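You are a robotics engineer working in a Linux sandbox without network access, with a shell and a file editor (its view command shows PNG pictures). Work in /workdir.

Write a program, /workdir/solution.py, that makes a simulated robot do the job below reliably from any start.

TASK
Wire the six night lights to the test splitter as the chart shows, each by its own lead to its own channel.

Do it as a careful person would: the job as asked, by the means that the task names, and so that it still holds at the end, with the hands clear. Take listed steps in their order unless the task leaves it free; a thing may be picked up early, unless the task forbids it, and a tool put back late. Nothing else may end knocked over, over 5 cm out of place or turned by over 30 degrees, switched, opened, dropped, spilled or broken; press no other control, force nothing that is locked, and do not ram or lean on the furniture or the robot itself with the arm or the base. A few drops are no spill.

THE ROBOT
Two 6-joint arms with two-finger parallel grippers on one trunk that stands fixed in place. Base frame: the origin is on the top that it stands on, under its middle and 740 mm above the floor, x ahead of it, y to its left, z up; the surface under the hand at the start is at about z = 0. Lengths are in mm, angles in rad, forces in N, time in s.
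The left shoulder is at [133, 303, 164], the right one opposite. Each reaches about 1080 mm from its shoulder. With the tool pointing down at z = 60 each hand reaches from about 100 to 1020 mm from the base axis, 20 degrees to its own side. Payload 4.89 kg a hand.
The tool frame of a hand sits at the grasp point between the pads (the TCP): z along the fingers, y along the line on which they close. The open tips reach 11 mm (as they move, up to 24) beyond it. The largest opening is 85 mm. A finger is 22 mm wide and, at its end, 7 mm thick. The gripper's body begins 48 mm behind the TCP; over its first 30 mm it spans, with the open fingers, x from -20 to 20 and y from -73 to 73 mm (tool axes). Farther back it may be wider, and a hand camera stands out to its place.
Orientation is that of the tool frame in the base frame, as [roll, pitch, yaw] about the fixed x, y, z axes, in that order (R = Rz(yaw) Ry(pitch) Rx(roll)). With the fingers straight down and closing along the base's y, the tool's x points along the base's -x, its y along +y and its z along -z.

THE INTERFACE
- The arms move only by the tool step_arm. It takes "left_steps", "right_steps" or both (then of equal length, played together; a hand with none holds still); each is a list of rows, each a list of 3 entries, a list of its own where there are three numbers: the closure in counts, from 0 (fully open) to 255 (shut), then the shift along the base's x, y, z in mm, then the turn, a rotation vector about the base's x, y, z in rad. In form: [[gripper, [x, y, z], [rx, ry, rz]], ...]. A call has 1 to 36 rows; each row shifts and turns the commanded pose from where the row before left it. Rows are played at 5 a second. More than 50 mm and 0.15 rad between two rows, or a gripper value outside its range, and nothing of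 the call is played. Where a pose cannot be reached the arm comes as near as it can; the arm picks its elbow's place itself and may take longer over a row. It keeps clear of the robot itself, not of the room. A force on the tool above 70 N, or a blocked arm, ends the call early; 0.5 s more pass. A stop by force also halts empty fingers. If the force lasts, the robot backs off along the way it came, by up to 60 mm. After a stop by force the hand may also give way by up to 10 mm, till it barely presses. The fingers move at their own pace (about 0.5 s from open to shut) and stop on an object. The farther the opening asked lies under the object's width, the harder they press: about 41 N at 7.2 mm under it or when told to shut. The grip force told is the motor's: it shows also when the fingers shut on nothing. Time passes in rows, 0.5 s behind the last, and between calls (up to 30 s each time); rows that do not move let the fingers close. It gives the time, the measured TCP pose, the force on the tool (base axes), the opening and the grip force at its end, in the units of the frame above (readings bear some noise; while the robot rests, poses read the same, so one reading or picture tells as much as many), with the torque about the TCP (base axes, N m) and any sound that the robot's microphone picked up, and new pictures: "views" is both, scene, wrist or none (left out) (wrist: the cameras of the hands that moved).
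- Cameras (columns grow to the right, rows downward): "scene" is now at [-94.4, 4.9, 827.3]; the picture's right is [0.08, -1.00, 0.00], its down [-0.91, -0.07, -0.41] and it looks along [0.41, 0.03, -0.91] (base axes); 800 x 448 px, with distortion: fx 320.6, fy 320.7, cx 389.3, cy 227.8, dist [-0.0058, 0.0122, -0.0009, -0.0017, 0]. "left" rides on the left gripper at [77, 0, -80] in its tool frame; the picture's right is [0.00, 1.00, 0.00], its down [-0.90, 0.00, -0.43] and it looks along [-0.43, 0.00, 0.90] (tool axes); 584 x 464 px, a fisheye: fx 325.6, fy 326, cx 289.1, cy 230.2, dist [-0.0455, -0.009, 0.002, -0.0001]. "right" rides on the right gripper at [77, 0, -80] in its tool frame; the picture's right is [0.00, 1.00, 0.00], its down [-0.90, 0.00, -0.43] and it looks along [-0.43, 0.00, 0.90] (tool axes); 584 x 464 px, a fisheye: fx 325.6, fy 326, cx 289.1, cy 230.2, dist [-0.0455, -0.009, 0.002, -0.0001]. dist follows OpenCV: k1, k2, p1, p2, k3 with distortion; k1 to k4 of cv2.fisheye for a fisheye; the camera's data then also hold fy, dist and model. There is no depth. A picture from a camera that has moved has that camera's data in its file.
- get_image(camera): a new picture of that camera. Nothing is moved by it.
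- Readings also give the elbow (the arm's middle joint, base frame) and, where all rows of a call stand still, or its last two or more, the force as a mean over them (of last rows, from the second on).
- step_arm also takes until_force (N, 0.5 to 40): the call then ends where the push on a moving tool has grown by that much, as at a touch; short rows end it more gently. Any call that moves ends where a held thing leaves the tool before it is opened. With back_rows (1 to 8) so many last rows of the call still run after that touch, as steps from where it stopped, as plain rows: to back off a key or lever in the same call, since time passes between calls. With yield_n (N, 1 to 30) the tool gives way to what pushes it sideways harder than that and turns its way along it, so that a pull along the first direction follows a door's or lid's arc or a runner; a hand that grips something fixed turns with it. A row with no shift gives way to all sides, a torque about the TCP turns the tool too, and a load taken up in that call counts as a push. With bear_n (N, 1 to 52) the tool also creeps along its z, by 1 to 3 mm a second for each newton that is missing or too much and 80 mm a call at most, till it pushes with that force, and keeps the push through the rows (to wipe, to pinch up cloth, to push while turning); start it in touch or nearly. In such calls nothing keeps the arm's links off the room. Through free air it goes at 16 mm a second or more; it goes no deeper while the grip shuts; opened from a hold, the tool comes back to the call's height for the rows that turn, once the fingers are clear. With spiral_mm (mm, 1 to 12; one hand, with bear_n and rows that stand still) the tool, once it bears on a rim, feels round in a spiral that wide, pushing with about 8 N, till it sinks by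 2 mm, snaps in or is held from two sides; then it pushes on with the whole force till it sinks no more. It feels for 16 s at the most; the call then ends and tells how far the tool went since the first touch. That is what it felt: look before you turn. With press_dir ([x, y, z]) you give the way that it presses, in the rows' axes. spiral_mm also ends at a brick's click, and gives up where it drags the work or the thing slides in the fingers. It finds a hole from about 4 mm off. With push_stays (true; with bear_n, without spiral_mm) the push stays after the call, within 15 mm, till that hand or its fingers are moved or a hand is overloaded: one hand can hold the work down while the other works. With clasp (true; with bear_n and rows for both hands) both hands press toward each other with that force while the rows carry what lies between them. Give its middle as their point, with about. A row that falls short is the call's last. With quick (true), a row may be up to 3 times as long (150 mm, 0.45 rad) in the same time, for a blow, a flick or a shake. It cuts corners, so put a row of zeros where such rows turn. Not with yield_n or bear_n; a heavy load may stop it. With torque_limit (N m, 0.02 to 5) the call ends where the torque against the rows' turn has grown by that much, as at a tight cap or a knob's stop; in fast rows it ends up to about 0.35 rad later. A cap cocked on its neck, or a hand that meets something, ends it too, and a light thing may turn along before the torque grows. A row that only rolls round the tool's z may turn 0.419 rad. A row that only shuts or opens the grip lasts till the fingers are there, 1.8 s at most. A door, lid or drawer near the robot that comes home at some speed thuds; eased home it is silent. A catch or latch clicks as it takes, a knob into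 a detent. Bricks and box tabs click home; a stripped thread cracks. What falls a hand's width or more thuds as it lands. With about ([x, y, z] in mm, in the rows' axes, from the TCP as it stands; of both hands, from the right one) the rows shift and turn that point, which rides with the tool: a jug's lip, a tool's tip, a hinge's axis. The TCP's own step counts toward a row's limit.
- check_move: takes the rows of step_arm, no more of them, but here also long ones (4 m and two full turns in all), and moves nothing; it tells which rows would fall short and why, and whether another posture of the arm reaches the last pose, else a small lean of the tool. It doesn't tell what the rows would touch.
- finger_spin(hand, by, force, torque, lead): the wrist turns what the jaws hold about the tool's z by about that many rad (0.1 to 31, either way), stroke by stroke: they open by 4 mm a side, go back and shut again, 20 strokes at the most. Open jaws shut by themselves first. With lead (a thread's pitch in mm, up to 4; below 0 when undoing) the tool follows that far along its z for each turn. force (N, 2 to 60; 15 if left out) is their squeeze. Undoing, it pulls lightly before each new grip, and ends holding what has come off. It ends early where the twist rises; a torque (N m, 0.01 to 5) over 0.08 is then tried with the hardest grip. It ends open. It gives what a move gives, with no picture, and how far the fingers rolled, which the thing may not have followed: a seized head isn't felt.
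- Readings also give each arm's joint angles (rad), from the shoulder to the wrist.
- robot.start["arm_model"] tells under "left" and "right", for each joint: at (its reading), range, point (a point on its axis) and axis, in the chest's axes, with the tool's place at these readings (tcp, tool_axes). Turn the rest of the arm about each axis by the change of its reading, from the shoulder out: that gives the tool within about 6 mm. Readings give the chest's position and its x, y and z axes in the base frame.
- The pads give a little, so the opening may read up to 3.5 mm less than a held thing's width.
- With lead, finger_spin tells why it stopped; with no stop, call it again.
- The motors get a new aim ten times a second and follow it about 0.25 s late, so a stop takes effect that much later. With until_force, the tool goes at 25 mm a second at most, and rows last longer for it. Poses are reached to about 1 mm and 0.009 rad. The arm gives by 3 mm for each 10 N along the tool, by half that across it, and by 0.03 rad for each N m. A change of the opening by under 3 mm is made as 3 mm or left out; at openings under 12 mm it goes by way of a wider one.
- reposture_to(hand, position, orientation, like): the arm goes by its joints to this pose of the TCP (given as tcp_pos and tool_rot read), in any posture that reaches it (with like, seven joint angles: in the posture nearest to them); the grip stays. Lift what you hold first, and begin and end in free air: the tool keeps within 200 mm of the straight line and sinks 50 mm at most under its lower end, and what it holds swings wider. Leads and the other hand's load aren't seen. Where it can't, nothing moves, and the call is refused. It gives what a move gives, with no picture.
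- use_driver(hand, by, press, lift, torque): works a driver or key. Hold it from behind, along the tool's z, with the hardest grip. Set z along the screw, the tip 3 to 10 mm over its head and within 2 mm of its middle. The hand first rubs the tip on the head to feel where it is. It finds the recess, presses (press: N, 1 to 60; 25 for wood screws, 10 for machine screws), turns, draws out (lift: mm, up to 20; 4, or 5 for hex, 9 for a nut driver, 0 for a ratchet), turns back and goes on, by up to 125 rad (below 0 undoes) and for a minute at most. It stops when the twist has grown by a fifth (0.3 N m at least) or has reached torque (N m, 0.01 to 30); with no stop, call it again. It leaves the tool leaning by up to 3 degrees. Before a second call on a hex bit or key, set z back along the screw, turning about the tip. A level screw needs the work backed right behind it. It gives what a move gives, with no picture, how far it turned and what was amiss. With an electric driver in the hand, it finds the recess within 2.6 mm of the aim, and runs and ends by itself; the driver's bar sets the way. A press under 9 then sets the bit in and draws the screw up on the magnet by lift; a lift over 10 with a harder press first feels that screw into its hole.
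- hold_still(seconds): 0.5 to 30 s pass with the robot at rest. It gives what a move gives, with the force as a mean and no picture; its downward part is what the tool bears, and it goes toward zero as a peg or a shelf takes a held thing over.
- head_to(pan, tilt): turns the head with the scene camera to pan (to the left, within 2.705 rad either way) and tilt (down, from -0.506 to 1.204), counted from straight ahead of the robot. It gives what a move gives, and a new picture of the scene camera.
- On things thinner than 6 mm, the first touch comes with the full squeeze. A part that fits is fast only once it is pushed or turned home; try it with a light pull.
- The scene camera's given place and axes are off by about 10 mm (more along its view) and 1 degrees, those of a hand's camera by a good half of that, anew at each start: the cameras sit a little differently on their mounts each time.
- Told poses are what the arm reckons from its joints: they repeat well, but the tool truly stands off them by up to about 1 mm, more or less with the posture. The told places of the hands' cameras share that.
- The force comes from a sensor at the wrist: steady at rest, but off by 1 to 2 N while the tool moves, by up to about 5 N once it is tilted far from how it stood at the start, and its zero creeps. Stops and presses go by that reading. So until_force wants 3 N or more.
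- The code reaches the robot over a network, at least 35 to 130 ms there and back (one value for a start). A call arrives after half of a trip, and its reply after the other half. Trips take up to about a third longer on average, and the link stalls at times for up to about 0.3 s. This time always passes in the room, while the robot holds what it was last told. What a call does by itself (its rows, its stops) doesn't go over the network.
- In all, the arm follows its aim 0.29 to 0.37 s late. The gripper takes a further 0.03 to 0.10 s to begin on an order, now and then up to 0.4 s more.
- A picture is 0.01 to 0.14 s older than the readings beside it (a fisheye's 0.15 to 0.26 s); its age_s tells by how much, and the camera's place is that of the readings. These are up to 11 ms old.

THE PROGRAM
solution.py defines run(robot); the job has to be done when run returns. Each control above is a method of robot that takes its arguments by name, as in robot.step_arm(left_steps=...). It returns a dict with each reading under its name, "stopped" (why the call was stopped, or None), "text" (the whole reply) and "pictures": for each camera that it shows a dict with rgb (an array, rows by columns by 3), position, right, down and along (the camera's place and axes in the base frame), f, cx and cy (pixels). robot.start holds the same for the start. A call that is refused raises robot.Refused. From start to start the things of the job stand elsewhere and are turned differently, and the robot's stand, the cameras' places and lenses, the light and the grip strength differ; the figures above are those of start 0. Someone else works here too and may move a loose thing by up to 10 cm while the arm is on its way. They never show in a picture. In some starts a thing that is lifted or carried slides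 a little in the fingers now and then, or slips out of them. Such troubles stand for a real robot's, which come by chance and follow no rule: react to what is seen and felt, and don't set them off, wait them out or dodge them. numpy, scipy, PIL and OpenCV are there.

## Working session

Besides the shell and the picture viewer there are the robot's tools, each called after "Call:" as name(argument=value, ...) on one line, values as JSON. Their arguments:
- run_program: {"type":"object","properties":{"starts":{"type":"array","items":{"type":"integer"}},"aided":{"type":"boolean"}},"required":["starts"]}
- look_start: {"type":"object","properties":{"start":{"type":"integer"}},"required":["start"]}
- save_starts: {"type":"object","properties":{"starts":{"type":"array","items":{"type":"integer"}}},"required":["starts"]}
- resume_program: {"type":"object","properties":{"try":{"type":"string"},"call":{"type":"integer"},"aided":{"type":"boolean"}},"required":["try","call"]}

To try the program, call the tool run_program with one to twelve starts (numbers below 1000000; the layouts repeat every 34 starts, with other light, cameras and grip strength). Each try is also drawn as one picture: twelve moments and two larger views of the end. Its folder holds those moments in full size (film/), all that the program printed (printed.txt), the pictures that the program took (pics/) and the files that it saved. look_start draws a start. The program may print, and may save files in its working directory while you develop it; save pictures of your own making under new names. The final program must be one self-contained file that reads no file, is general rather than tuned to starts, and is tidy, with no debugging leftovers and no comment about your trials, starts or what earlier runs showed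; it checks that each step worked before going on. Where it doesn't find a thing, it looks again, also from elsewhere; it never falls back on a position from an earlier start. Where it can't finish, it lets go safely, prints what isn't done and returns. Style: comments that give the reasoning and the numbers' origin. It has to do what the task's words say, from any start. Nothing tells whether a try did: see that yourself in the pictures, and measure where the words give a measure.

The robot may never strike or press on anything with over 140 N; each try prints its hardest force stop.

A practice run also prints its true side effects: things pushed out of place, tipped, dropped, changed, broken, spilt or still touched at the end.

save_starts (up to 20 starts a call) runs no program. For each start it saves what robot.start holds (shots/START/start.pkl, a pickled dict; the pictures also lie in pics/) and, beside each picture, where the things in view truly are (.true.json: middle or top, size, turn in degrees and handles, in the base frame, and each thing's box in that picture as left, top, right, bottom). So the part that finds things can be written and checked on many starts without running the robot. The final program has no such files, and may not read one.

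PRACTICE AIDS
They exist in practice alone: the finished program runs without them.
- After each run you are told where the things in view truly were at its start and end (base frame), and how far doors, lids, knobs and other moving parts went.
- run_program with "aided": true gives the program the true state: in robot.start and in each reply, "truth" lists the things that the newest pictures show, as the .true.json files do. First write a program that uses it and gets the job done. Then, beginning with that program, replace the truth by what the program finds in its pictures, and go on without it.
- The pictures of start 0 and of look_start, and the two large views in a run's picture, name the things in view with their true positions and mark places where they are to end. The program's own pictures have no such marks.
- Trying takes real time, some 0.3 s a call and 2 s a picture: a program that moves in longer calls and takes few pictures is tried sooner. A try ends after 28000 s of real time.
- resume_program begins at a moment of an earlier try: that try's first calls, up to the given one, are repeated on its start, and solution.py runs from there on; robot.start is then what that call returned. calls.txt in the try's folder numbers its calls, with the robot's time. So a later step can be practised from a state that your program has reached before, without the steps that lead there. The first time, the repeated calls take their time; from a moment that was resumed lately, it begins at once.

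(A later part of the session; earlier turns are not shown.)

```bash
cd /workdir && cat src/b_rail.py src/c_mount.py src/d_sockets.py src/e_chart.py src/f_mat.py; cat tools/lib.py tools/mont.py
```

```text
def find_rail(view):
    """The rail in a head picture, to about 15 mm: a dark block with three wooden ones a side."""
    step = 3.0
    u, d = np.meshgrid(np.arange(-1100, 1100, step), np.arange(-350, 250, step))
    block_u, block_d = np.meshgrid(np.arange(-420, 421, step), np.arange(-57, 58, step))
    on_top = (block_d < 12) & (block_d > -30)     # tops and front faces, short of the figures
    lights = on_top & (np.abs(block_u[..., None] - LIGHT_U).min(-1) < 36)
    splitter = (block_d < 15) & (block_d > -52) & (np.abs(block_u) < 95)
    around = ((block_d > 38) | (np.abs(block_u) > 395) & on_top
              | (block_d < -48) & (np.abs(block_u) > 250))
    best = (-np.inf, None)
    for yaw in np.radians(np.arange(-20, 20.1, 1.0)):
        frame = Rail(400.0, 200.0, yaw)
        rgb = view.colours(frame.point(u, d, RAIL_TOP - 4)) + 4
        bright = rgb.sum(-1)
        warmth = np.log(rgb[..., 0] / rgb[..., 2])
        wood = np.clip((warmth - 0.35) / 0.3, 0, 1) * (rgb[..., 0] > 1.15 * rgb[..., 1])
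        dark = np.clip(2.0 - 2.5 * bright / np.percentile(bright, 75), 0, 1) * (1 - wood) * (bright > 13)
        score = sum(cv2.matchTemplate(image.astype(np.float32), weights.astype(np.float32), cv2.TM_CCORR)
                    for image, weights in ((wood, lights / lights.sum() - around / around.sum()
                                            - 0.5 * splitter / splitter.sum()),
                                           (dark, 0.5 * splitter / splitter.sum() - 0.3 * around / around.sum())))
        row, column = np.unravel_index(score.argmax(), score.shape)
        if score.max() > best[0]:
            x, y, _ = frame.point(u[0, column] - block_u[0, 0], d[row, 0] - block_d[0, 0], 0)
            best = (score.max(), Rail(x, y, yaw))
    return best[1]


# The four edges of an open finger's pad that the hand camera sees against the room (tool frame).
PAD_EDGES = np.array([[[11.0, 48.95, 2.0], [11.0, 48.95, 7.0]], [[9.5, 48.2, 10.2], [9.5, 44.0, 10.15]],
                      [[6.5, 42.65, 11.85], [-6.5, 42.65, 11.85]], [[-10.7, 42.45, 6.0], [-10.7, 42.4, -23.0]]])
PAD_MIDDLE = np.array([0.0, 46.0, -5.0])
MOUNT_SPREAD = np.array([3.3, 3.3, 6.6, 0.007, 0.007, 0.007])   # of a hand camera about its told place


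def outline_steps(grey, pixels, normals, reach):
    """How far along each normal the picture brightens fastest, and how fast."""
    steps = np.arange(-reach, reach + 0.01, 0.25)
    profile = sample(grey, pixels[:, None] + steps[:, None] * normals[:, None])
    slope = ndimage.gaussian_filter1d(profile, 3.0, axis=1, order=1, mode="nearest")
    peak = np.maximum(slope - 0.6 * slope.max(1, keepdims=True), 0) + 1e-9
    return peak @ steps / peak.sum(1), slope.max(1)


def find_mount(pictures, point, axes):
    """The hand camera's true seat, from where it sees its own open fingers.

    The fingers stay put in all of an arm's pictures, so each pixel's brightest value gives
    them a light ground.  point and axes are the tool's pose in the last picture.
    """
    grey = np.max([np.asarray(picture["rgb"], np.float32).mean(-1) for picture in pictures], axis=0)
    edges = [np.linspace(*edge, int(norm(edge[1] - edge[0])) + 4) for edge in PAD_EDGES]
    local = np.concatenate([np.stack([line, line + (line[1] - line[0]) / 10, 0 * line + PAD_MIDDLE], 1)
                            for line in edges])
    outline = point + axes.apply(np.concatenate([local, local * [1, -1, 1]]).reshape(-1, 3)).reshape(-1, 3, 3)

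    def seen(mount):
        pixels, ahead, middle = np.moveaxis(View(pictures[-1], mount).project(outline), 1, 0)
        normals = (ahead - pixels)[:, ::-1] * [1, -1] / norm(ahead - pixels)[:, None]
        return pixels, normals * np.sign(np.sum(normals * (pixels - middle), 1))[:, None]

    soft = np.sqrt(cv2.GaussianBlur(grey, (0, 0), 1.2))
    shifts = np.mgrid[-50:51:1.5, -50:51:1.5].reshape(2, -1).T
    guesses = []
    for along in np.arange(-21.0, 21.1, 1.5):
        pixels, normals = seen(np.array([0, 0, along, 0, 0, 0]))
        moved = pixels + shifts[:, None]
        contrast = np.minimum(sample(soft, moved + 2 * normals) - sample(soft, moved - 2 * normals), 3).mean(1)
        guesses.append((contrast.max(), along, pixels + shifts[contrast.argmax()], normals))
    _, along, pixels, normals = max(guesses, key=lambda guess: guess[0])
    mount = np.array([0, 0, along, 0, 0, 0])
    for reach in (5.0, 3.0, 2.5):
        steps, strength = outline_steps(grey, pixels, normals, reach)
        found, weights = pixels + steps[:, None] * normals, np.clip(strength / 2, 0, 1)

        def misses(trial):
            return weights * np.sum((seen(trial)[0] - found) * normals, 1)

        # Neighbouring edge points err together, so each counts as good to only half a pixel.
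        mount = least_squares(lambda trial: np.concatenate([np.arctan(2 * misses(trial)), trial / MOUNT_SPREAD]),
                              mount, x_scale=MOUNT_SPREAD).x
        pixels, normals = seen(mount)
    return mount, np.mean((weights > 0.5) & (np.abs(misses(mount)) < 0.7))


FACE_STEP = 0.4           # mm a pixel when the rail's face is unrolled


def socket_pattern(flat):
    """A socket as seen from the front: a dark hole, a thin light rim, and the face around."""
    u, z = np.meshgrid(np.arange(-22, 23) if flat else np.arange(-13, 14), np.arange(-13, 14))
    u, z = np.abs(u) * FACE_STEP, np.abs(z) * FACE_STEP
    outside = np.maximum(u - 7.0, z - 3.0) if flat else np.hypot(u, z) - 3.0
    rim, hole = np.exp(-(outside / 0.7) ** 2), np.clip(-outside / 0.8, 0, 1)
    return (rim - 0.3 * hole if flat else 0.4 * rim - hole).astype(np.float32)


def face_match(view, rail, u, z, flat):
    """How much each place of the face, on the grid u by z, looks like a socket's middle."""
    pattern = socket_pattern(flat)
    u, z = (line[0] + FACE_STEP * (np.arange(len(line) + size - 1) - size // 2)
            for line, size in ((u, pattern.shape[1]), (z, pattern.shape[0])))
    grey = view.colours(rail.point(u[None], 0, z[:, None])).mean(-1)
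    return cv2.matchTemplate(grey, pattern, cv2.TM_CCOEFF_NORMED)


def find_socket(view, rail, socket, reach):
    """A socket's middle, if it shows within reach of where the rail has it."""
    steps = np.arange(-reach, reach, FACE_STEP)
    match = face_match(view, rail, SOCKET_U[socket] + steps, SOCKET_Z + steps, socket < 6)
    if match.max() < 0.6:
        return None
    row, column = ndimage.center_of_mass(np.maximum(match - 0.85 * match.max(), 0))
    on_face = rail.point(SOCKET_U[socket] + FACE_STEP * column - reach, 0, SOCKET_Z + FACE_STEP * row - reach)
    return view.slide_to_height(on_face, SOCKET_Z)


def fit_rail(view, rough):
    """The rail to under 1 mm, from all the sockets in a hand picture; None if too few show.

    The ports alone would fit one place along as well, so a light's socket has to be among them.
    """
    u, z = np.arange(-420, 420, FACE_STEP), np.arange(SOCKET_Z - 24, SOCKET_Z + 24, FACE_STEP)
    trials = np.mgrid[-40:40:1.0, -5:5:1.0, -0.08:0.08:0.004].reshape(3, -1, 1)
    best = (-np.inf, None)
    for depth in np.arange(-50, 51, 10):
        plane = rough.moved(0, depth)
        eye_u, eye_d = plane.local(view.position)
        socket_d = trials[1] + trials[2] * SOCKET_U
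        stretch = eye_d / (eye_d - socket_d)      # along the line of sight, onto the unrolled plane
        pixels = np.stack([eye_u + stretch * (trials[0] + SOCKET_U - eye_u) - u[0],
                           view.position[2] + stretch * (SOCKET_Z - view.position[2]) - z[0]], -1) / FACE_STEP
        score = sum(np.maximum(sample(face_match(view, plane, u, z, flat), pixels[:, part]) - 0.3, 0).sum(1)
                    for flat, part in ((True, slice(6)), (False, slice(6, 12))))
        if score.max() > best[0]:
            best = (score.max(), plane.moved(*trials[:, score.argmax(), 0]))
    rail = best[1]
    for reach in (3.0, 2.0):
        found = {socket: point for socket in range(12)
                 if (point := find_socket(view, rail, socket, reach)) is not None}
        if len(found) < 5 or max(found) < 6:
            return None
        points = np.array(list(found.values()))
        weights = (150 / norm(points - view.position)[:, None]) ** 2
        rail = Rail(*least_squares(
            lambda place: (weights * (Rail(*place).point(SOCKET_U[list(found)], 0, SOCKET_Z) - points)).ravel(),
            [*rail.origin[:2], rail.yaw], loss="soft_l1", f_scale=0.3).x)
    return rail


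CHART_D, CHART_LEAN = -90.0, np.radians(30)      # the chart's foot behind the rail's face, and its slope
# Its six cells (u, up the sheet): channels 1 to 3 down the left, 4 to 6 down the right.
CHART_CELLS = np.array([[u, w] for u in (137.0, -70.0) for w in (224.5, 160.0, 95.5)])
SWATCH_SIZE, ICON_SIZE, ICON_OFFSET = np.array([50, 6]), np.array([32, 32]), np.array([-55.5, 8.0])
# The printed swatches against the paper: log of brightness, of red / green and of blue / green.
SWATCHES = {"red": (-0.9, 1.0, 0.0), "yellow": (-0.4, 0.15, -1.0), "green": (-0.9, -0.7, -0.55),
            "blue": (-0.8, -0.45, 0.6), "black": (-1.5, 0.0, 0.05), "white": (0.0, 0.0, 0.05)}


def log_colour(rgb):
    """Log of brightness, of red / green and of blue / green; light and shade move only the first."""
    logs = np.log(rgb + 6)
    return np.stack([logs.mean(-1), logs[..., 0] - logs[..., 1], logs[..., 2] - logs[..., 1]], -1)


def read_chart(view, rail):
    """{lead's colour: (channel's socket, light's socket)} from a head picture, or None.

    A swatch names the lead.  An icon has the colour of the figure on its light.
    """
    u, w = np.meshgrid(np.arange(-280.0, 280.0), np.arange(20.0, 340.0))
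    sheet = log_colour(view.colours(rail.point(u, CHART_D - w * np.sin(CHART_LEAN), w * np.cos(CHART_LEAN))))
    middle = sheet[60:260, 130:430].reshape(-1, 3)
    paper = np.median(middle[middle[:, 0] > np.median(middle[:, 0])], axis=0)
    sheet -= paper
    swatches, icons = (cv2.blur(sheet, tuple(size)) for size in (SWATCH_SIZE, ICON_SIZE))
    places = CHART_CELLS - [u[0, 0], w[0, 0]] + np.mgrid[-70:71, -40:41].reshape(2, -1).T[:, None]
    ink = norm(sample(swatches, places)).sum(1) + norm(sample(icons, places + ICON_OFFSET)[..., 1:]).sum(1)
    places = places[ink.argmax()]
    unlike = norm(sample(swatches, places)[:, None] - np.array(list(SWATCHES.values())))
    channels, leads = linear_sum_assignment(unlike)

    tints = sample(icons, places + ICON_OFFSET)[:, 1:]
    grid_u, grid_z = np.mgrid[-25:26, 65:115].reshape(2, -1)
    figures = (log_colour(view.colours(rail.point(LIGHT_U[:, None] + grid_u, FIGURE_D, grid_z))) - paper)[..., 1:]
    # The share of a figure's box in an icon's hue.  The white icon has none and takes the light that is left.
    along = np.einsum("lpc,ic->ilp", figures, tints / norm(tints)[:, None])
    alike = np.mean((along > 0.5) & (along > 0.95 * norm(figures)), axis=-1) * (norm(tints) > 0.15)[:, None]
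    lights = linear_sum_assignment(-alike)[1]
    if unlike[channels, leads].max() > 0.9 or np.sort(alike[channels, lights])[1] < 0.1:
        return None
    return {list(SWATCHES)[lead]: (int(channel), 6 + int(light)) for channel, lead, light in zip(channels, leads, lights)}


MAT_U, MAT_D = np.arange(-450.0, 530.0), np.arange(0.0, 440.0)    # all that a lead can be pushed to
PLUG_Z = 6.0              # the axis of a plug that lies on the table
# What a lead adds to the mat's log(red / green) and log(blue / green); shadows change neither.
TINTS = {"red": (0.75, -0.12), "yellow": (0.22, -0.8), "green": (-0.45, -0.45), "blue": (-0.27, 0.35)}


def ramp(values, low, high):
    return np.clip((values - low) / (high - low), 0, 1)


def cells(rail, points):
    """Points as (column, row) of the unrolled mat."""
    u, d = rail.local(points)
    return np.stack([u - MAT_U[0], d - MAT_D[0]], -1)


def paint(canvas, corners):
    """Fill the convex hull of some (column, row) points, to a sixteenth of a pixel."""
    hull = cv2.convexHull(np.round(np.asarray(corners) * 16).astype(np.int32))
    return cv2.fillConvexPoly(canvas, hull, 1, cv2.LINE_8, 4)


def prism(centre, yaw, back, front, width, height, rounded):
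    """The corners of a level box or cylinder that runs from back to front along yaw."""
    angles = np.arange(12) * np.pi / 6
    ring = np.stack([np.cos(angles), np.sin(angles)], 1) if rounded else np.array([[1, 1], [1, -1], [-1, -1], [-1, 1]])
    ring = ring[:, :1] * beside(yaw) * width / 2 + ring[:, 1:] * UP * height / 2
    return centre + np.concatenate([ring + back * heading(yaw), ring + front * heading(yaw)])


def plug_parts(kind, centre, yaw):
    """Body, sleeve with the cord's first 5 mm, and metal tip."""
    rounded = kind == "round"
    return (prism(centre, yaw, -BODY_HALF, BODY_HALF, PLUG_WIDTH[kind], PLUG_HEIGHT[kind], rounded),
            np.concatenate([prism(centre, yaw, -BODY_HALF, -BODY_HALF, 8, 8, True),
                            prism(centre, yaw, SLEEVE_END - 5, SLEEVE_END, 4, 4, True)]),
            prism(centre, yaw, BODY_HALF, TIP_END, *((5.5, 5.5) if rounded else (13, 5)), rounded))


class Plug:
    def __init__(self, colour, kind, centre, yaw, score):
        self.colour, self.kind, self.centre, self.yaw, self.score = colour, kind, centre, yaw, score


class Mat:
    """The table before the rail as one hand picture shows it, unrolled at 1 mm a pixel.

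    shares[colour] tells how much of each pixel is that lead.  What the picture doesn't show is
    taken from an earlier mat, if one is given.
    """

    def __init__(self, view, rail, finger_tips, earlier=None):
        self.view, self.rail = view, rail
        points = rail.point(MAT_U[None], MAT_D[:, None], PLUG_Z)
        pixels = view.project(points)
        tips = view.project(finger_tips)
        between = np.abs(pixels[..., 0] - tips[:, 0].mean()) < 0.36 * np.ptp(tips[:, 0])
        self.seen = ((pixels > 2).all(-1) & (pixels[..., 0] < view.rgb.shape[1] - 3)
                     & (norm(pixels - view.centre) < 0.94 * view.focus[0])       # the fisheye's bright circle
                     & (pixels[..., 1] < tips[:, 1].min() - 5 + 90 * between)
                     & (norm(points - view.position) < 1.9 * view.position[2])   # steeper than 32 degrees
                     & (MAT_D[:, None] > 5))
        planes = log_colour(sample(view.rgb, pixels))
        coarse, known = planes[::4, ::4], self.seen[::4, ::4, None].astype(np.float32)
        filler = ndimage.gaussian_filter(coarse * known, (6, 6, 0)) / (ndimage.gaussian_filter(known, (6, 6, 0)) + 1e-9)
        # Over 52 mm, three plugs' widths, the median is the bare mat with its shadows.
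        bare = cv2.resize(ndimage.median_filter(np.where(known, coarse, filler), (13, 13, 1)), self.seen.shape[::-1])
        light, tint = (planes - bare)[..., 0], (planes - bare)[..., 1:]
        strength = norm(tint)
        self.shares = {}
        for colour, typical in TINTS.items():
            along = tint @ typical / norm(typical)
            self.shares[colour] = ramp(along / norm(typical), 0.2, 0.6) * ramp(along / (strength + 1e-6), 0.8, 0.9)
        # Black and white are greys: a little warmer than the bluish mat, and darker or lighter.
        grey = 1 - ramp(cv2.dilate(strength, np.ones((3, 3))), 0.24, 0.34)
        warmth = np.clip(cv2.GaussianBlur(tint[..., 0] - tint[..., 1], (0, 0), 1.0), -0.2, 0.15)
        self.shares["black"] = grey * ramp(2 * warmth - light, 0.35, 0.7) * ramp(-light, 0.1, 0.2)
        headroom = np.clip((np.log(261) - bare[..., 0]) / 0.4, 0.4, 1)           # white clips on a bright mat
        self.shares["white"] = grey * ramp((2 * warmth + light) / headroom, 0.17, 0.37) * ramp(light, -0.08, 0.02)
        for colour, share in self.shares.items():
            self.shares[colour] = np.where(self.seen, share, earlier.shares[colour] if earlier else 0).astype(np.float32)
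        self.known = self.seen | (earlier.known if earlier else False)
        # Anything under 3 mm wide is a halo or a shadow's edge, not a cord.
        self.clutter = cv2.morphologyEx(np.max(list(self.shares.values()), axis=0), cv2.MORPH_OPEN,
                                        cv2.getStructuringElement(cv2.MORPH_CROSS, (3, 3)))

    def outline(self, corners):
        """The cells in which these points of the room show."""
        return cells(self.rail, self.view.slide_to_height(corners, PLUG_Z))

    def match(self, colour, kind, centre, yaw, reach):
        """The best fit of a plug's outline at this yaw, within reach of centre: score, place."""
        size = 36
        corner = np.floor(cells(self.rail, centre)) - size
        body, sleeve, tip = (cv2.resize(paint(np.zeros((6 * size,) * 2, np.float32), (self.outline(part) - corner) * 3 + 1),
                                        (2 * size,) * 2, interpolation=cv2.INTER_AREA)
                             for part in plug_parts(kind, centre, yaw))
        shape = np.maximum(body, sleeve)
        near = cv2.dilate(np.maximum(shape, tip), cv2.getStructuringElement(cv2.MORPH_ELLIPSE, (9, 9)))
        weights = np.where(shape > 0, 2 * shape - 1, -near)
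        if colour not in TINTS:                   # the tip's metal may look black or white
            weights *= 1 - 0.9 * tip * (1 - shape)
        patch = cv2.warpAffine(self.shares[colour], np.column_stack([np.eye(2), reach - corner]),
                               (2 * (size + reach),) * 2)
        gain = cv2.matchTemplate(patch, weights, cv2.TM_CCORR)
        # What the outline holds, less what lies around it and less half of what it lacks.
        score = (gain + 0.5 * cv2.matchTemplate(patch - 1, shape, cv2.TM_CCORR)) / shape.sum()
        row, column = np.array(ndimage.center_of_mass(np.maximum(score - score.max() + 0.03, 0))) - reach
        return score.max(), centre + column * beside(self.rail.yaw) - row * heading(self.rail.yaw)

    def plugs(self, colour, seated=()):
        """All that looks like a plug of this colour, the best first, but for those in these sockets."""
        thick = cv2.GaussianBlur(self.shares[colour], (0, 0), 5.0)
        for socket in seated:
            thick *= 1 - paint(np.zeros_like(thick), self.outline(
                prism(self.rail.point(SOCKET_U[socket], 0, SOCKET_Z), self.rail.yaw, -42, 0, 22, 14, False)))
        found = []
        while len(found) < 5 and thick.max() > 0.45:              # a cord alone reaches about 0.33
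            row, column = np.unravel_index(thick.argmax(), thick.shape)
            centre = self.rail.point(MAT_U[column], MAT_D[row], PLUG_Z)
            fits = []
            for kind in PLUG_WIDTH:
                score, place, yaw = max(((*self.match(colour, kind, centre, yaw, 10), yaw)
                                         for yaw in np.radians(np.arange(0, 360, 12))), key=lambda fit: fit[0])
                turns = yaw + np.radians(np.arange(-10, 11, 2))
                scores = np.array([self.match(colour, kind, place, turn, 3)[0] for turn in turns])
                yaw = np.average(turns, weights=np.maximum(scores - scores.max() + 0.02, 0))
                score, place = self.match(colour, kind, place, yaw, 3)
                fits.append(Plug(colour, kind, place, wrap(yaw), score))
            found.append(max(fits, key=lambda plug: plug.score))
            cv2.circle(thick, (int(column), int(row)), 7, 0, -1)
            thick *= 1 - paint(np.zeros_like(thick), self.outline(
                prism(found[-1].centre, found[-1].yaw, SLEEVE_END, TIP_END, PLUG_WIDTH[found[-1].kind] + 4, 12, False)))
        return sorted(found, key=lambda plug: -plug.score)

    def cord(self, plug):
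        """Points 5 mm apart down a plug's cord, each with the cord's yaw toward the plug."""
        soft = cv2.GaussianBlur(self.shares[plug.colour], (0, 0), 1.5)
        point, yaw, line = plug.centre + SLEEVE_END * heading(plug.yaw), plug.yaw, []
        turns = np.linspace(-0.7, 0.7, 29)
        for _ in range(36):
            # Looking 12 mm ahead bridges the gap where another cord lies across.
            rays = point - np.arange(2, 13, 2)[:, None, None] * [heading(yaw + turn) for turn in turns]
            strength = sample(soft, cells(self.rail, rays)).mean(0) - 0.1 * np.abs(turns)
            if strength.max() < 0.15:
                break
            yaw += turns[strength.argmax()]
            point = point - 5 * heading(yaw)
            line.append(self.view.slide_to_height(point, CORD_RADIUS))
        return [(point, np.arctan2(*(before - after)[1::-1])) for before, point, after in zip(line, line[2:], line[4:])]

    def in_the_way(self, point, yaw, width, opening):
        """The area of lead under two fingers that come down beside a thing, and close on it."""
        along, across = np.mgrid[-FINGER_HALF - 1:FINGER_HALF + 1.1, width / 2 + 2.5:opening / 2 + FINGER_THICK + 1.1]
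        return sum(np.sum(sample(self.clutter, cells(self.rail, point + along[..., None] * heading(yaw)
                                                     + side * across[..., None] * beside(yaw))) > 0.5)
                   for side in (1, -1))


import glob,sys
sys.path.insert(0,'/workdir/tools')
exec(''.join(open(f).read() for f in sorted(glob.glob('/workdir/src/[a-y]_*.py'))))
from cam import load
from mont import mont
import pickle,json,time,re
np.set_printoptions(precision=2,suppress=True,linewidth=160)
def bgr(a): return np.clip(a,0,255).astype(np.uint8)[:,:,::-1].copy()
def truth(path):
    return {t['name']:t for t in json.load(open(path+'.true.json'))['things']}
def toolpose(p):
    """tool pose from a hand picture's told camera pose"""
    Rc=np.column_stack([p['right'],p['down'],p['along']]);a=np.arctan2(.4306,.9026)
    C=np.array([[0,1,0],[-np.cos(a),0,-np.sin(a)],[-np.sin(a),0,np.cos(a)]]).T
    R=Rotation.from_matrix(Rc@C.T);return p['position']-R.apply([77,0,-80]),R
def pics(run,h): return [f[:-4] for f in sorted(glob.glob(f'/workdir/runs/{run}/pics/*_{h}.png'))]
_M={}
def mount(run,h):
    if (run,h) not in _M:
        P=[load(f) for f in pics(run,h)[:2]];_M[run,h]=find_mount(P,*toolpose(P[-1]))
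    return _M[run,h][0]
COL=dict(red=(255,0,0),green=(0,200,0),blue=(0,80,255),yellow=(255,230,0),white=(255,255,255),black=(170,0,200))
def matof(p,m,rail):
    pt,ax=toolpose(p);return Mat(View(p,m),rail,pt+ax.apply([[11,43,11],[11,-43,11]]))
def showmat(M,plugs=()):
    a=M.view.colours(M.rail.point(MAT_U[None],MAT_D[:,None],6))*(0.35+0.65*M.seen[...,None])
    b=np.zeros_like(a)+50*M.seen[...,None]
    for c,s in M.shares.items(): b+=s[...,None]*np.array(COL[c])
    a,b=bgr(a),bgr(b)
    for p in plugs:
        for part in plug_parts(p.kind,p.centre,p.yaw)[:2]:
            cv2.polylines(a,[cv2.convexHull(np.round(M.outline(part)*16).astype(np.int32))],True,(255,0,255),1,cv2.LINE_AA,4)
    r,c=np.nonzero(M.seen);sl=np.s_[:r.max()+1,c.min():c.max()+1]
    return a[sl][:,::-1].copy(),b[sl][:,::-1].copy()
import sys,cv2,numpy as np
def mont(ims,cols,scale=1.0):
    ims=[cv2.imread(i) if isinstance(i,str) else i for i in ims]
    if scale!=1: ims=[cv2.resize(i,None,fx=scale,fy=scale,interpolation=cv2.INTER_AREA if scale<1 else cv2.INTER_CUBIC) for i in ims]
    h=max(i.shape[0] for i in ims);w=max(i.shape[1] for i in ims)
    rows=(len(ims)+cols-1)//cols
    o=np.zeros((h*rows,w*cols,3),np.uint8)
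    for k,i in enumerate(ims):
        r,c=divmod(k,cols);o[r*h:r*h+i.shape[0],c*w:c*w+i.shape[1]]=i
    return o
if __name__=='__main__':
    cv2.imwrite(sys.argv[1],mont(sys.argv[4:],int(sys.argv[2]),float(sys.argv[3])))
```

Call:
run_program(starts=[0,2,5,7,13,26], aided=true)

```text
start 0: the program ran to its end; ended at 849 s after 476 calls; force stops 0; side effects: none; picture: runs/010_start0/film.png
truly, at the start (base frame, mm): black lead middle [301.0, 2.0, 2.0]; black flat plug middle [300.0, 119.0, 6.0], turned 171.0 degrees; black round plug middle [339.0, 113.0, 6.0], turned 171.0 degrees; red lead middle [84.0, 177.0, 2.0]; red flat plug middle [71.0, 293.0, 6.0], turned 176.0 degrees; red round plug middle [111.0, 291.0, 6.0], turned 176.0 degrees; blue lead middle [298.0, -212.0, 2.0]; blue flat plug middle [302.0, -95.0, 6.0], turned 169.0 degrees; blue round plug middle [341.0, -103.0, 6.0], turned 168.0 degrees; yellow lead middle [191.0, -189.0, 2.0]; yellow flat plug middle [161.0, -76.0, 6.0], turned -175.0 degrees; yellow round plug middle [201.0, -72.0, 6.0], turned -175.0 degrees; white lead middle [219.0, 77.0, 2.0]; white flat plug middle [193.0, 191.0, 6.0], turned -177.0 degrees; white round plug middle [233.0, 193.0, 6.0], turned -177.0 degrees; green lead middle [324.0, 220.0, 2.0]
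truly, at the end (base frame, mm): black lead middle [351.0, 236.0, 32.0]; black flat plug middle [380.0, 125.0, 32.0], turned 95.0 degrees; black round plug middle [381.0, 417.0, 33.0], turned 95.0 degrees; red lead middle [299.0, 213.0, 17.0]; red flat plug middle [379.0, 97.0, 34.0], turned 85.0 degrees; red round plug middle [381.0, 325.0, 34.0], turned 91.0 degrees; blue lead middle [349.0, 111.0, 29.0]; blue flat plug middle [336.0, 138.0, 15.0], turned 130.0 degrees; blue round plug middle [381.0, 231.0, 33.0], turned 93.0 degrees; yellow lead middle [327.0, -60.0, 23.0]; yellow flat plug middle [380.0, 34.0, 34.0], turned 88.0 degrees; yellow round plug middle [381.0, -72.0, 33.0], turned 90.0 degrees; white lead middle [321.0, -62.0, 23.0]; white flat plug middle [380.0, 4.0, 33.0], turned 86.0 degrees; white round plug middle [381.0, -165.0, 32.0], turned 90.0 degrees; green lead middle [353.0, -71.0, 32.0]
115s Trying again: the black lead isn't where it was.
254s Trying again: the blue flat plug didn't go in.
358s Trying again: the blue flat plug didn't go in.
462s Trying again: the blue flat plug didn't go in.
479s Trying again: the fingers hold 19.5 mm, not 17.0.
497s Trying again: the fingers hold 19.5 mm, not 17.0.
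516s Trying again: the fingers hold 19.5 mm, not 17.0.
631s Trying again: the red flat plug didn't go in.
793s Trying again: the plug left the fingers.
803s Trying again: no hold on the blue lead is in reach.
805s Trying again: no hold on the blue lead is in reach.
807s Trying again: no hold on the blue lead is in reach.
810s Trying again: no hold on the blue lead is in reach.
812s Trying again: no hold on the blue lead is in reach.
814s Trying again: no hold on the blue lead is in reach.
816s Trying again: no hold on the blue lead is in reach.
818s Trying again: no hold on the blue lead is in reach.
820s Trying again: no hold on the blue lead is in reach.
822s Trying again: no hold on the blue lead is in reach.
824s Trying again: no hold on the blue lead is in reach.
826s Trying again: no hold on the blue lead is in reach.
828s Trying again: no hold on the blue lead is in reach.
831s Trying again: no hold on the blue lead is in reach.
833s Trying again: no hold on the blue lead is in reach.
835s Trying again: no hold on the blue lead is in reach.
837s Trying again: no hold on the blue lead is in reach.
839s Trying again: no hold on the blue lead is in reach.
841s Trying again: no hold on the blue lead is in reach.
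843s Trying again: no hold on the blue lead is in reach.
845s Trying again: no hold on the blue lead is in reach.
847s Trying again: no hold on the blue lead is in reach.
849s Trying again: no hold on the blue lead is in reach.
849s Not done: ['blue']

start 2: the program ran to its end; ended at 1171 s after 593 calls; force stops 0; side effects: none; picture: runs/010_start2/film.png
truly, at the start (base frame, mm): black lead middle [406.0, 329.0, 2.0]; black flat plug middle [362.0, 437.0, 6.0], turned -168.0 degrees; black round plug middle [401.0, 446.0, 6.0], turned -168.0 degrees; red lead middle [221.0, 566.0, 2.0]; red flat plug middle [200.0, 681.0, 6.0], turned -179.0 degrees; red round plug middle [240.0, 681.0, 6.0], turned -179.0 degrees; blue lead middle [285.0, 77.0, 4.0]; blue flat plug middle [329.0, 185.0, 6.0], turned 149.0 degrees; blue round plug middle [363.0, 164.0, 6.0], turned 148.0 degrees; yellow lead middle [231.0, 131.0, 2.0]; yellow flat plug middle [154.0, 220.0, 6.0], turned -149.0 degrees; yellow round plug middle [189.0, 240.0, 6.0], turned -149.0 degrees; white lead middle [307.0, 336.0, 2.0]; white flat plug middle [227.0, 421.0, 6.0], turned -147.0 degrees; white round plug middle [260.0, 443.0, 6.0], turned -147.0 degrees; green lead middle [327.0, 467.0, 3.0]
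truly, at the end (base frame, mm): black lead middle [406.0, 328.0, 2.0]; black flat plug middle [364.0, 435.0, 6.0], turned -170.0 degrees; black round plug middle [401.0, 446.0, 6.0], turned -168.0 degrees; red lead middle [338.0, 464.0, 23.0]; red flat plug middle [431.0, 346.0, 33.0], turned 89.0 degrees; red round plug middle [431.0, 575.0, 33.0], turned -89.0 degrees; blue lead middle [317.0, 318.0, 9.0]; blue flat plug middle [431.0, 407.0, 33.0], turned 90.0 degrees; blue round plug middle [386.0, 171.0, 6.0], turned 36.0 degrees; yellow lead middle [373.0, 191.0, 16.0]; yellow flat plug middle [431.0, 283.0, 33.0], turned 91.0 degrees; yellow round plug middle [431.0, 178.0, 34.0], turned 90.0 degrees; white lead middle [387.0, 171.0, 20.0]; white flat plug middle [431.0, 252.0, 33.0], turned 92.0 degrees; white round plug middle [431.0, 85.0, 33.0], turned 90.0 degrees; green lead middle [399.0, 151.0, 32.0]
161s Trying again: no loose blue plug was seen.
195s Trying again: no loose blue plug was seen.
231s Trying again: no loose blue plug was seen.
265s Trying again: no loose blue plug was seen.
302s Trying again: no loose blue plug was seen.
335s Trying again: no loose blue plug was seen.
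406s Trying again: no hold on the black lead is in reach.
415s Trying again: no hold on the black lead is in reach.
425s Trying again: no hold on the black lead is in reach.
434s Trying again: no hold on the black lead is in reach.
444s Trying again: no hold on the black lead is in reach.
453s Trying again: no hold on the black lead is in reach.
463s Trying again: no hold on the black lead is in reach.
625s Trying again: no loose blue plug was seen.
659s Trying again: no loose blue plug was seen.
696s Trying again: no loose blue plug was seen.
730s Trying again: no loose blue plug was seen.
765s Trying again: no loose blue plug was seen.
800s Trying again: no loose blue plug was seen.
836s Trying again: no loose blue plug was seen.
844s Trying again: no hold on the black lead is in reach.
853s Trying again: no hold on the black lead is in reach.
863s Trying again: no hold on the black lead is in reach.
872s Trying again: no hold on the black lead is in reach.
881s Trying again: no hold on the black lead is in reach.
891s Trying again: no hold on the black lead is in reach.
900s Trying again: no hold on the black lead is in reach.
935s Trying again: no loose blue plug was seen.
971s Trying again: no loose blue plug was seen.
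1005s Trying again: no loose blue plug was seen.
1041s Trying again: no loose blue plug was seen.
1075s Trying again: no loose blue plug was seen.
1111s Trying again: no loose blue plug was seen.
1144s Trying again: no loose blue plug was seen.
1162s Trying again: no hold on the black lead is in reach.
1171s Trying again: no hold on the black lead is in reach.
1171s Not done: ['blue', 'black']

start 5: the program ran to its end; ended at 934 s after 524 calls; force stops 0; side effects: none; picture: runs/010_start5/film.png
truly, at the start (base frame, mm): black lead middle [386.0, 291.0, 2.0]; black flat plug middle [329.0, 393.0, 6.0], turned -160.0 degrees; black round plug middle [366.0, 406.0, 6.0], turned -160.0 degrees; red lead middle [254.0, 548.0, 2.0]; red flat plug middle [189.0, 645.0, 6.0], turned -156.0 degrees; red round plug middle [225.0, 661.0, 6.0], turned -156.0 degrees; blue lead middle [334.0, -6.0, 2.0]; blue flat plug middle [325.0, 110.0, 6.0], turned 166.0 degrees; blue round plug middle [364.0, 101.0, 6.0], turned 166.0 degrees; yellow lead middle [254.0, 45.0, 2.0]; yellow flat plug middle [247.0, 162.0, 6.0], turned 174.0 degrees; yellow round plug middle [287.0, 157.0, 6.0], turned 174.0 degrees; white lead middle [316.0, 278.0, 2.0]; white flat plug middle [234.0, 361.0, 6.0], turned -145.0 degrees; white round plug middle [267.0, 384.0, 6.0], turned -145.0 degrees; green lead middle [414.0, 541.0, 2.0]
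truly, at the end (base frame, mm): black lead middle [386.0, 291.0, 2.0]; black flat plug middle [329.0, 393.0, 6.0], turned -160.0 degrees; black round plug middle [366.0, 406.0, 6.0], turned -160.0 degrees; red lead middle [351.0, 459.0, 25.0]; red flat plug middle [431.0, 346.0, 34.0], turned 90.0 degrees; red round plug middle [431.0, 575.0, 33.0], turned 91.0 degrees; blue lead middle [332.0, 423.0, 18.0]; blue flat plug middle [430.0, 408.0, 33.0], turned 90.0 degrees; blue round plug middle [431.0, 482.0, 33.0], turned 91.0 degrees; yellow lead middle [350.0, 175.0, 20.0]; yellow flat plug middle [431.0, 283.0, 33.0], turned 92.0 degrees; yellow round plug middle [431.0, 178.0, 33.0], turned 90.0 degrees; white lead middle [347.0, 166.0, 24.0]; white flat plug middle [431.0, 252.0, 34.0], turned 91.0 degrees; white round plug middle [431.0, 85.0, 33.0], turned 90.0 degrees; green lead middle [391.0, 151.0, 30.0]
110s Trying again: the right arm fell short of its aim.
224s Trying again: the black lead looks different each time.
246s Trying again: the black lead looks different each time.
268s Trying again: the black lead looks different each time.
289s Trying again: the black lead looks different each time.
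311s Trying again: the black lead looks different each time.
332s Trying again: the black lead looks different each time.
354s Trying again: the black lead looks different each time.
509s Trying again: no hold on the black lead is in reach.
545s Trying again: no loose black plug was seen.
580s Trying again: no loose black plug was seen.
618s Trying again: no loose black plug was seen.
653s Trying again: no loose black plug was seen.
656s Trying again: no hold on the black lead is in reach.
660s Trying again: no hold on the black lead is in reach.
662s Trying again: no hold on the black lead is in reach.
664s Trying again: no hold on the black lead is in reach.
667s Trying again: no hold on the black lead is in reach.
669s Trying again: no hold on the black lead is in reach.
671s Trying again: no hold on the black lead is in reach.
708s Trying again: no loose black plug was seen.
743s Trying again: no loose black plug was seen.
746s Trying again: no hold on the black lead is in reach.
749s Trying again: no hold on the black lead is in reach.
751s Trying again: no hold on the black lead is in reach.
789s Trying again: no loose black plug was seen.
824s Trying again: no loose black plug was seen.
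828s Trying again: no hold on the black lead is in reach.
830s Trying again: no hold on the black lead is in reach.
832s Trying again: no hold on the black lead is in reach.
834s Trying again: no hold on the black lead is in reach.
837s Trying again: no hold on the black lead is in reach.
874s Trying again: no loose black plug was seen.
897s Trying again: no hold on the black lead is in reach.
934s Trying again: no loose black plug was seen.
934s Not done: ['black']

start 7: the program ran to its end; ended at 1381 s after 904 calls; force stops 0; side effects: none; picture: runs/010_start7/film.png
truly, at the start (base frame, mm): black lead middle [406.0, 330.0, 2.0]; black flat plug middle [347.0, 423.0, 6.0], turned -144.0 degrees; black round plug middle [379.0, 446.0, 6.0], turned -144.0 degrees; red lead middle [254.0, 536.0, 2.0]; red flat plug middle [235.0, 652.0, 6.0], turned 179.0 degrees; red round plug middle [275.0, 652.0, 6.0], turned 179.0 degrees; blue lead middle [366.0, 72.0, 2.0]; blue flat plug middle [329.0, 183.0, 6.0], turned -171.0 degrees; blue round plug middle [368.0, 189.0, 6.0], turned -171.0 degrees; yellow lead middle [214.0, 68.0, 2.0]; yellow flat plug middle [187.0, 182.0, 6.0], turned -177.0 degrees; yellow round plug middle [227.0, 185.0, 6.0], turned -177.0 degrees; white lead middle [227.0, 270.0, 2.0]; white flat plug middle [189.0, 383.0, 6.0], turned 172.0 degrees; white round plug middle [229.0, 378.0, 6.0], turned 172.0 degrees; green lead middle [320.0, 516.0, 4.0]
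truly, at the end (base frame, mm): black lead middle [398.0, 485.0, 32.0]; black flat plug middle [430.0, 375.0, 32.0], turned 95.0 degrees; black round plug middle [431.0, 666.0, 33.0], turned 95.0 degrees; red lead middle [352.0, 487.0, 19.0]; red flat plug middle [406.0, 386.0, 44.0], turned 16.0 degrees; red round plug middle [431.0, 575.0, 34.0], turned 91.0 degrees; blue lead middle [396.0, 373.0, 28.0]; blue flat plug middle [430.0, 407.0, 32.0], turned 91.0 degrees; blue round plug middle [431.0, 481.0, 33.0], turned 93.0 degrees; yellow lead middle [389.0, 221.0, 12.0]; yellow flat plug middle [431.0, 284.0, 32.0], turned 90.0 degrees; yellow round plug middle [431.0, 178.0, 33.0], turned 91.0 degrees; white lead middle [326.0, 157.0, 15.0]; white flat plug middle [431.0, 252.0, 33.0], turned 91.0 degrees; white round plug middle [431.0, 85.0, 33.0], turned 89.0 degrees; green lead middle [402.0, 179.0, 34.0]
152s Trying again: the green flat plug didn't go in.
204s Trying again: the green flat plug didn't go in.
257s Trying again: the green flat plug didn't go in.
309s Trying again: the green flat plug didn't go in.
357s Trying again: the green flat plug didn't go in.
415s Trying again: the green flat plug didn't go in.
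724s Trying again: the red flat plug didn't go in.
781s Trying again: the red flat plug didn't go in.
831s Trying again: the red flat plug didn't go in.
884s Trying again: the red flat plug didn't go in.
935s Trying again: the red flat plug didn't go in.
987s Trying again: the red flat plug didn't go in.
1038s Trying again: the red flat plug didn't go in.
1148s Trying again: the red flat plug didn't go in.
1162s Trying again: the fingers hold 19.3 mm, not 17.0.
1178s Trying again: the fingers hold 19.3 mm, not 17.0.
1194s Trying again: the fingers hold 19.3 mm, not 17.0.
1210s Trying again: the fingers hold 19.3 mm, not 17.0.
1226s Trying again: the fingers hold 19.3 mm, not 17.0.
1246s Trying again: the plug left the fingers.
1263s Trying again: the fingers hold 1.7 mm, not 4.0.
1277s Trying again: the fingers hold 1.7 mm, not 4.0.
1292s Trying again: the fingers hold 1.7 mm, not 4.0.
1306s Trying again: the fingers hold 1.7 mm, not 4.0.
1314s Trying again: the red lead isn't where it was.
1321s Trying again: the red lead isn't where it was.
1327s Trying again: the red lead isn't where it was.
1334s Trying again: the red lead isn't where it was.
1340s Trying again: the red lead isn't where it was.
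1352s Trying again: the fingers hold 1.1 mm, not 4.0.
1366s Trying again: the fingers hold 1.7 mm, not 4.0.
1375s Trying again: the red lead isn't where it was.
1381s Trying again: the red lead isn't where it was.
1381s Not done: ['red']

start 13: the program crashed; ended at 245 s after 137 calls; force stops 0; side effects: none; picture: runs/010_start13/film.png
truly, at the start (base frame, mm): black lead middle [313.0, 336.0, 2.0]; black flat plug middle [308.0, 453.0, 6.0], turned 173.0 degrees; black round plug middle [347.0, 448.0, 6.0], turned 173.0 degrees; red lead middle [48.0, 600.0, 2.0]; red flat plug middle [96.0, 707.0, 6.0], turned 146.0 degrees; red round plug middle [129.0, 685.0, 6.0], turned 146.0 degrees; blue lead middle [359.0, 133.0, 2.0]; blue flat plug middle [333.0, 245.0, 6.0], turned -174.0 degrees; blue round plug middle [370.0, 251.0, 6.0], turned -177.0 degrees; yellow lead middle [216.0, 110.0, 2.0]; yellow flat plug middle [229.0, 226.0, 6.0], turned 164.0 degrees; yellow round plug middle [268.0, 215.0, 6.0], turned 164.0 degrees; white lead middle [177.0, 231.0, 2.0]; white flat plug middle [177.0, 347.0, 6.0], turned 170.0 degrees; white round plug middle [217.0, 341.0, 6.0], turned 170.0 degrees; green lead middle [281.0, 512.0, 2.0]
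truly, at the end (base frame, mm): black lead middle [257.0, 350.0, 11.0]; black flat plug middle [381.0, 426.0, 32.0], turned 91.0 degrees; black round plug middle [332.0, 313.0, 8.0], turned 129.0 degrees; red flat plug middle [96.0, 707.0, 6.0], turned 146.0 degrees; red round plug middle [129.0, 685.0, 6.0], turned 146.0 degrees; blue lead middle [359.0, 134.0, 2.0]; blue flat plug middle [333.0, 247.0, 6.0], turned -175.0 degrees; blue round plug middle [370.0, 251.0, 6.0], turned -177.0 degrees; yellow lead middle [216.0, 110.0, 2.0]; yellow flat plug middle [229.0, 226.0, 6.0], turned 164.0 degrees; yellow round plug middle [268.0, 215.0, 6.0], turned 164.0 degrees; white lead middle [160.0, 224.0, 2.0]; white flat plug middle [177.0, 347.0, 6.0], turned 168.0 degrees; white round plug middle [273.0, 281.0, 6.0], turned 122.0 degrees; green lead middle [343.0, 201.0, 19.0]; green flat plug middle [380.0, 364.0, 33.0], turned 93.0 degrees
85s Trying again: the green flat plug didn't go in.
188s Trying again: no hold on the black lead is in reach.
199s Trying again: a finger came down on something.
241s Trying again: the fingers hold 0.7 mm, not 12.0.
Traceback (most recent call last):
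  File "solution.py", line 992, in work
    self.advance(colour)
    ~~~~~~~~~~~~^^^^^^^^
  File "solution.py", line 895, in advance
    self.take(hold)
    ~~~~~~~~~^^^^^^
  File "solution.py", line 909, in take
    raise Setback(f"the fingers hold {arm.width} mm, not {hold.width}")
<run_path>.Setback: the fingers hold 0.7 mm, not 12.0

During handling of the above exception, another exception occurred:

Traceback (most recent call last):
  File "solution.py", line 1074, in run
    try: _run(_Spy(robot))
         ~~~~^^^^^^^^^^^^^
  File "solution.py", line 1001, in run
    job.work()
    ~~~~~~~~^^
  File "solution.py", line 996, in work
    self.let_go(arm)
    ~~~~~~~~~~~^^^^^
  File "solution.py", line 940, in let_go
    arm.move(at_height(arm.pose(), HOVER_Z), step=30)
    ~~~~~~~~^^^^^^^^^^^^^^^^^^^^^^^^^^^^^^^^^^^^^^^^^
  File "solution.py", line 592, in move
    raise Setback(f"the {self.hand} arm fell short of its aim")
<run_path>.Setback: the left arm fell short of its aim

start 26: the program ran to its end; ended at 555 s after 325 calls; force stops 0; side effects: none; picture: runs/010_start26/film.png
truly, at the start (base frame, mm): black lead middle [356.0, 90.0, 2.0]; black flat plug middle [311.0, 197.0, 6.0], turned -167.0 degrees; black round plug middle [350.0, 206.0, 6.0], turned -167.0 degrees; red lead middle [200.0, 210.0, 2.0]; red flat plug middle [115.0, 291.0, 6.0], turned -143.0 degrees; red round plug middle [147.0, 315.0, 6.0], turned -143.0 degrees; blue lead middle [258.0, -253.0, 3.0]; blue flat plug middle [306.0, -142.0, 6.0], turned 155.0 degrees; blue round plug middle [327.0, -167.0, 6.0], turned 153.0 degrees; yellow lead middle [212.0, -246.0, 3.0]; yellow flat plug middle [203.0, -129.0, 6.0], turned 176.0 degrees; yellow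 round plug middle [227.0, -133.0, 6.0], turned -175.0 degrees; white lead middle [121.0, -7.0, 2.0]; white flat plug middle [154.0, 104.0, 6.0], turned 154.0 degrees; white round plug middle [190.0, 87.0, 6.0], turned 154.0 degrees; green lead middle [294.0, 249.0, 2.0]
truly, at the end (base frame, mm): black lead middle [363.0, 91.0, 2.0]; black flat plug middle [326.0, 199.0, 6.0], turned -163.0 degrees; black round plug middle [350.0, 206.0, 6.0], turned -167.0 degrees; red lead middle [303.0, 210.0, 21.0]; red flat plug middle [381.0, 96.0, 33.0], turned 89.0 degrees; red round plug middle [381.0, 325.0, 33.0], turned 90.0 degrees; blue lead middle [304.0, 145.0, 19.0]; blue flat plug middle [381.0, 158.0, 33.0], turned 89.0 degrees; blue round plug middle [381.0, 232.0, 33.0], turned 91.0 degrees; yellow lead middle [330.0, 16.0, 20.0]; yellow flat plug middle [381.0, 34.0, 33.0], turned 88.0 degrees; yellow round plug middle [381.0, -72.0, 34.0], turned 89.0 degrees; white lead middle [351.0, -101.0, 16.0]; white flat plug middle [381.0, 2.0, 34.0], turned 91.0 degrees; white round plug middle [381.0, -165.0, 33.0], turned 90.0 degrees; green lead middle [348.0, -106.0, 27.0]
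236s Trying again: the green round plug didn't go in.
346s Trying again: no hold on the black lead is in reach.
349s Trying again: no hold on the black lead is in reach.
352s Trying again: no hold on the black lead is in reach.
354s Trying again: no hold on the black lead is in reach.
356s Trying again: no hold on the black lead is in reach.
359s Trying again: no hold on the black lead is in reach.
361s Trying again: no hold on the black lead is in reach.
500s Trying again: no hold on the black lead is in reach.
503s Trying again: no hold on the black lead is in reach.
505s Trying again: no hold on the black lead is in reach.
507s Trying again: no hold on the black lead is in reach.
510s Trying again: no hold on the black lead is in reach.
512s Trying again: no hold on the black lead is in reach.
514s Trying again: no hold on the black lead is in reach.
517s Trying again: no hold on the black lead is in reach.
519s Trying again: no hold on the black lead is in reach.
522s Trying again: no hold on the black lead is in reach.
524s Trying again: no hold on the black lead is in reach.
526s Trying again: no hold on the black lead is in reach.
529s Trying again: no hold on the black lead is in reach.
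531s Trying again: no hold on the black lead is in reach.
534s Trying again: no hold on the black lead is in reach.
536s Trying again: no hold on the black lead is in reach.
538s Trying again: no hold on the black lead is in reach.
541s Trying again: no hold on the black lead is in reach.
543s Trying again: no hold on the black lead is in reach.
546s Trying again: no hold on the black lead is in reach.
548s Trying again: no hold on the black lead is in reach.
550s Trying again: no hold on the black lead is in reach.
553s Trying again: no hold on the black lead is in reach.
555s Trying again: no hold on the black lead is in reach.
555s Not done: ['black']
```

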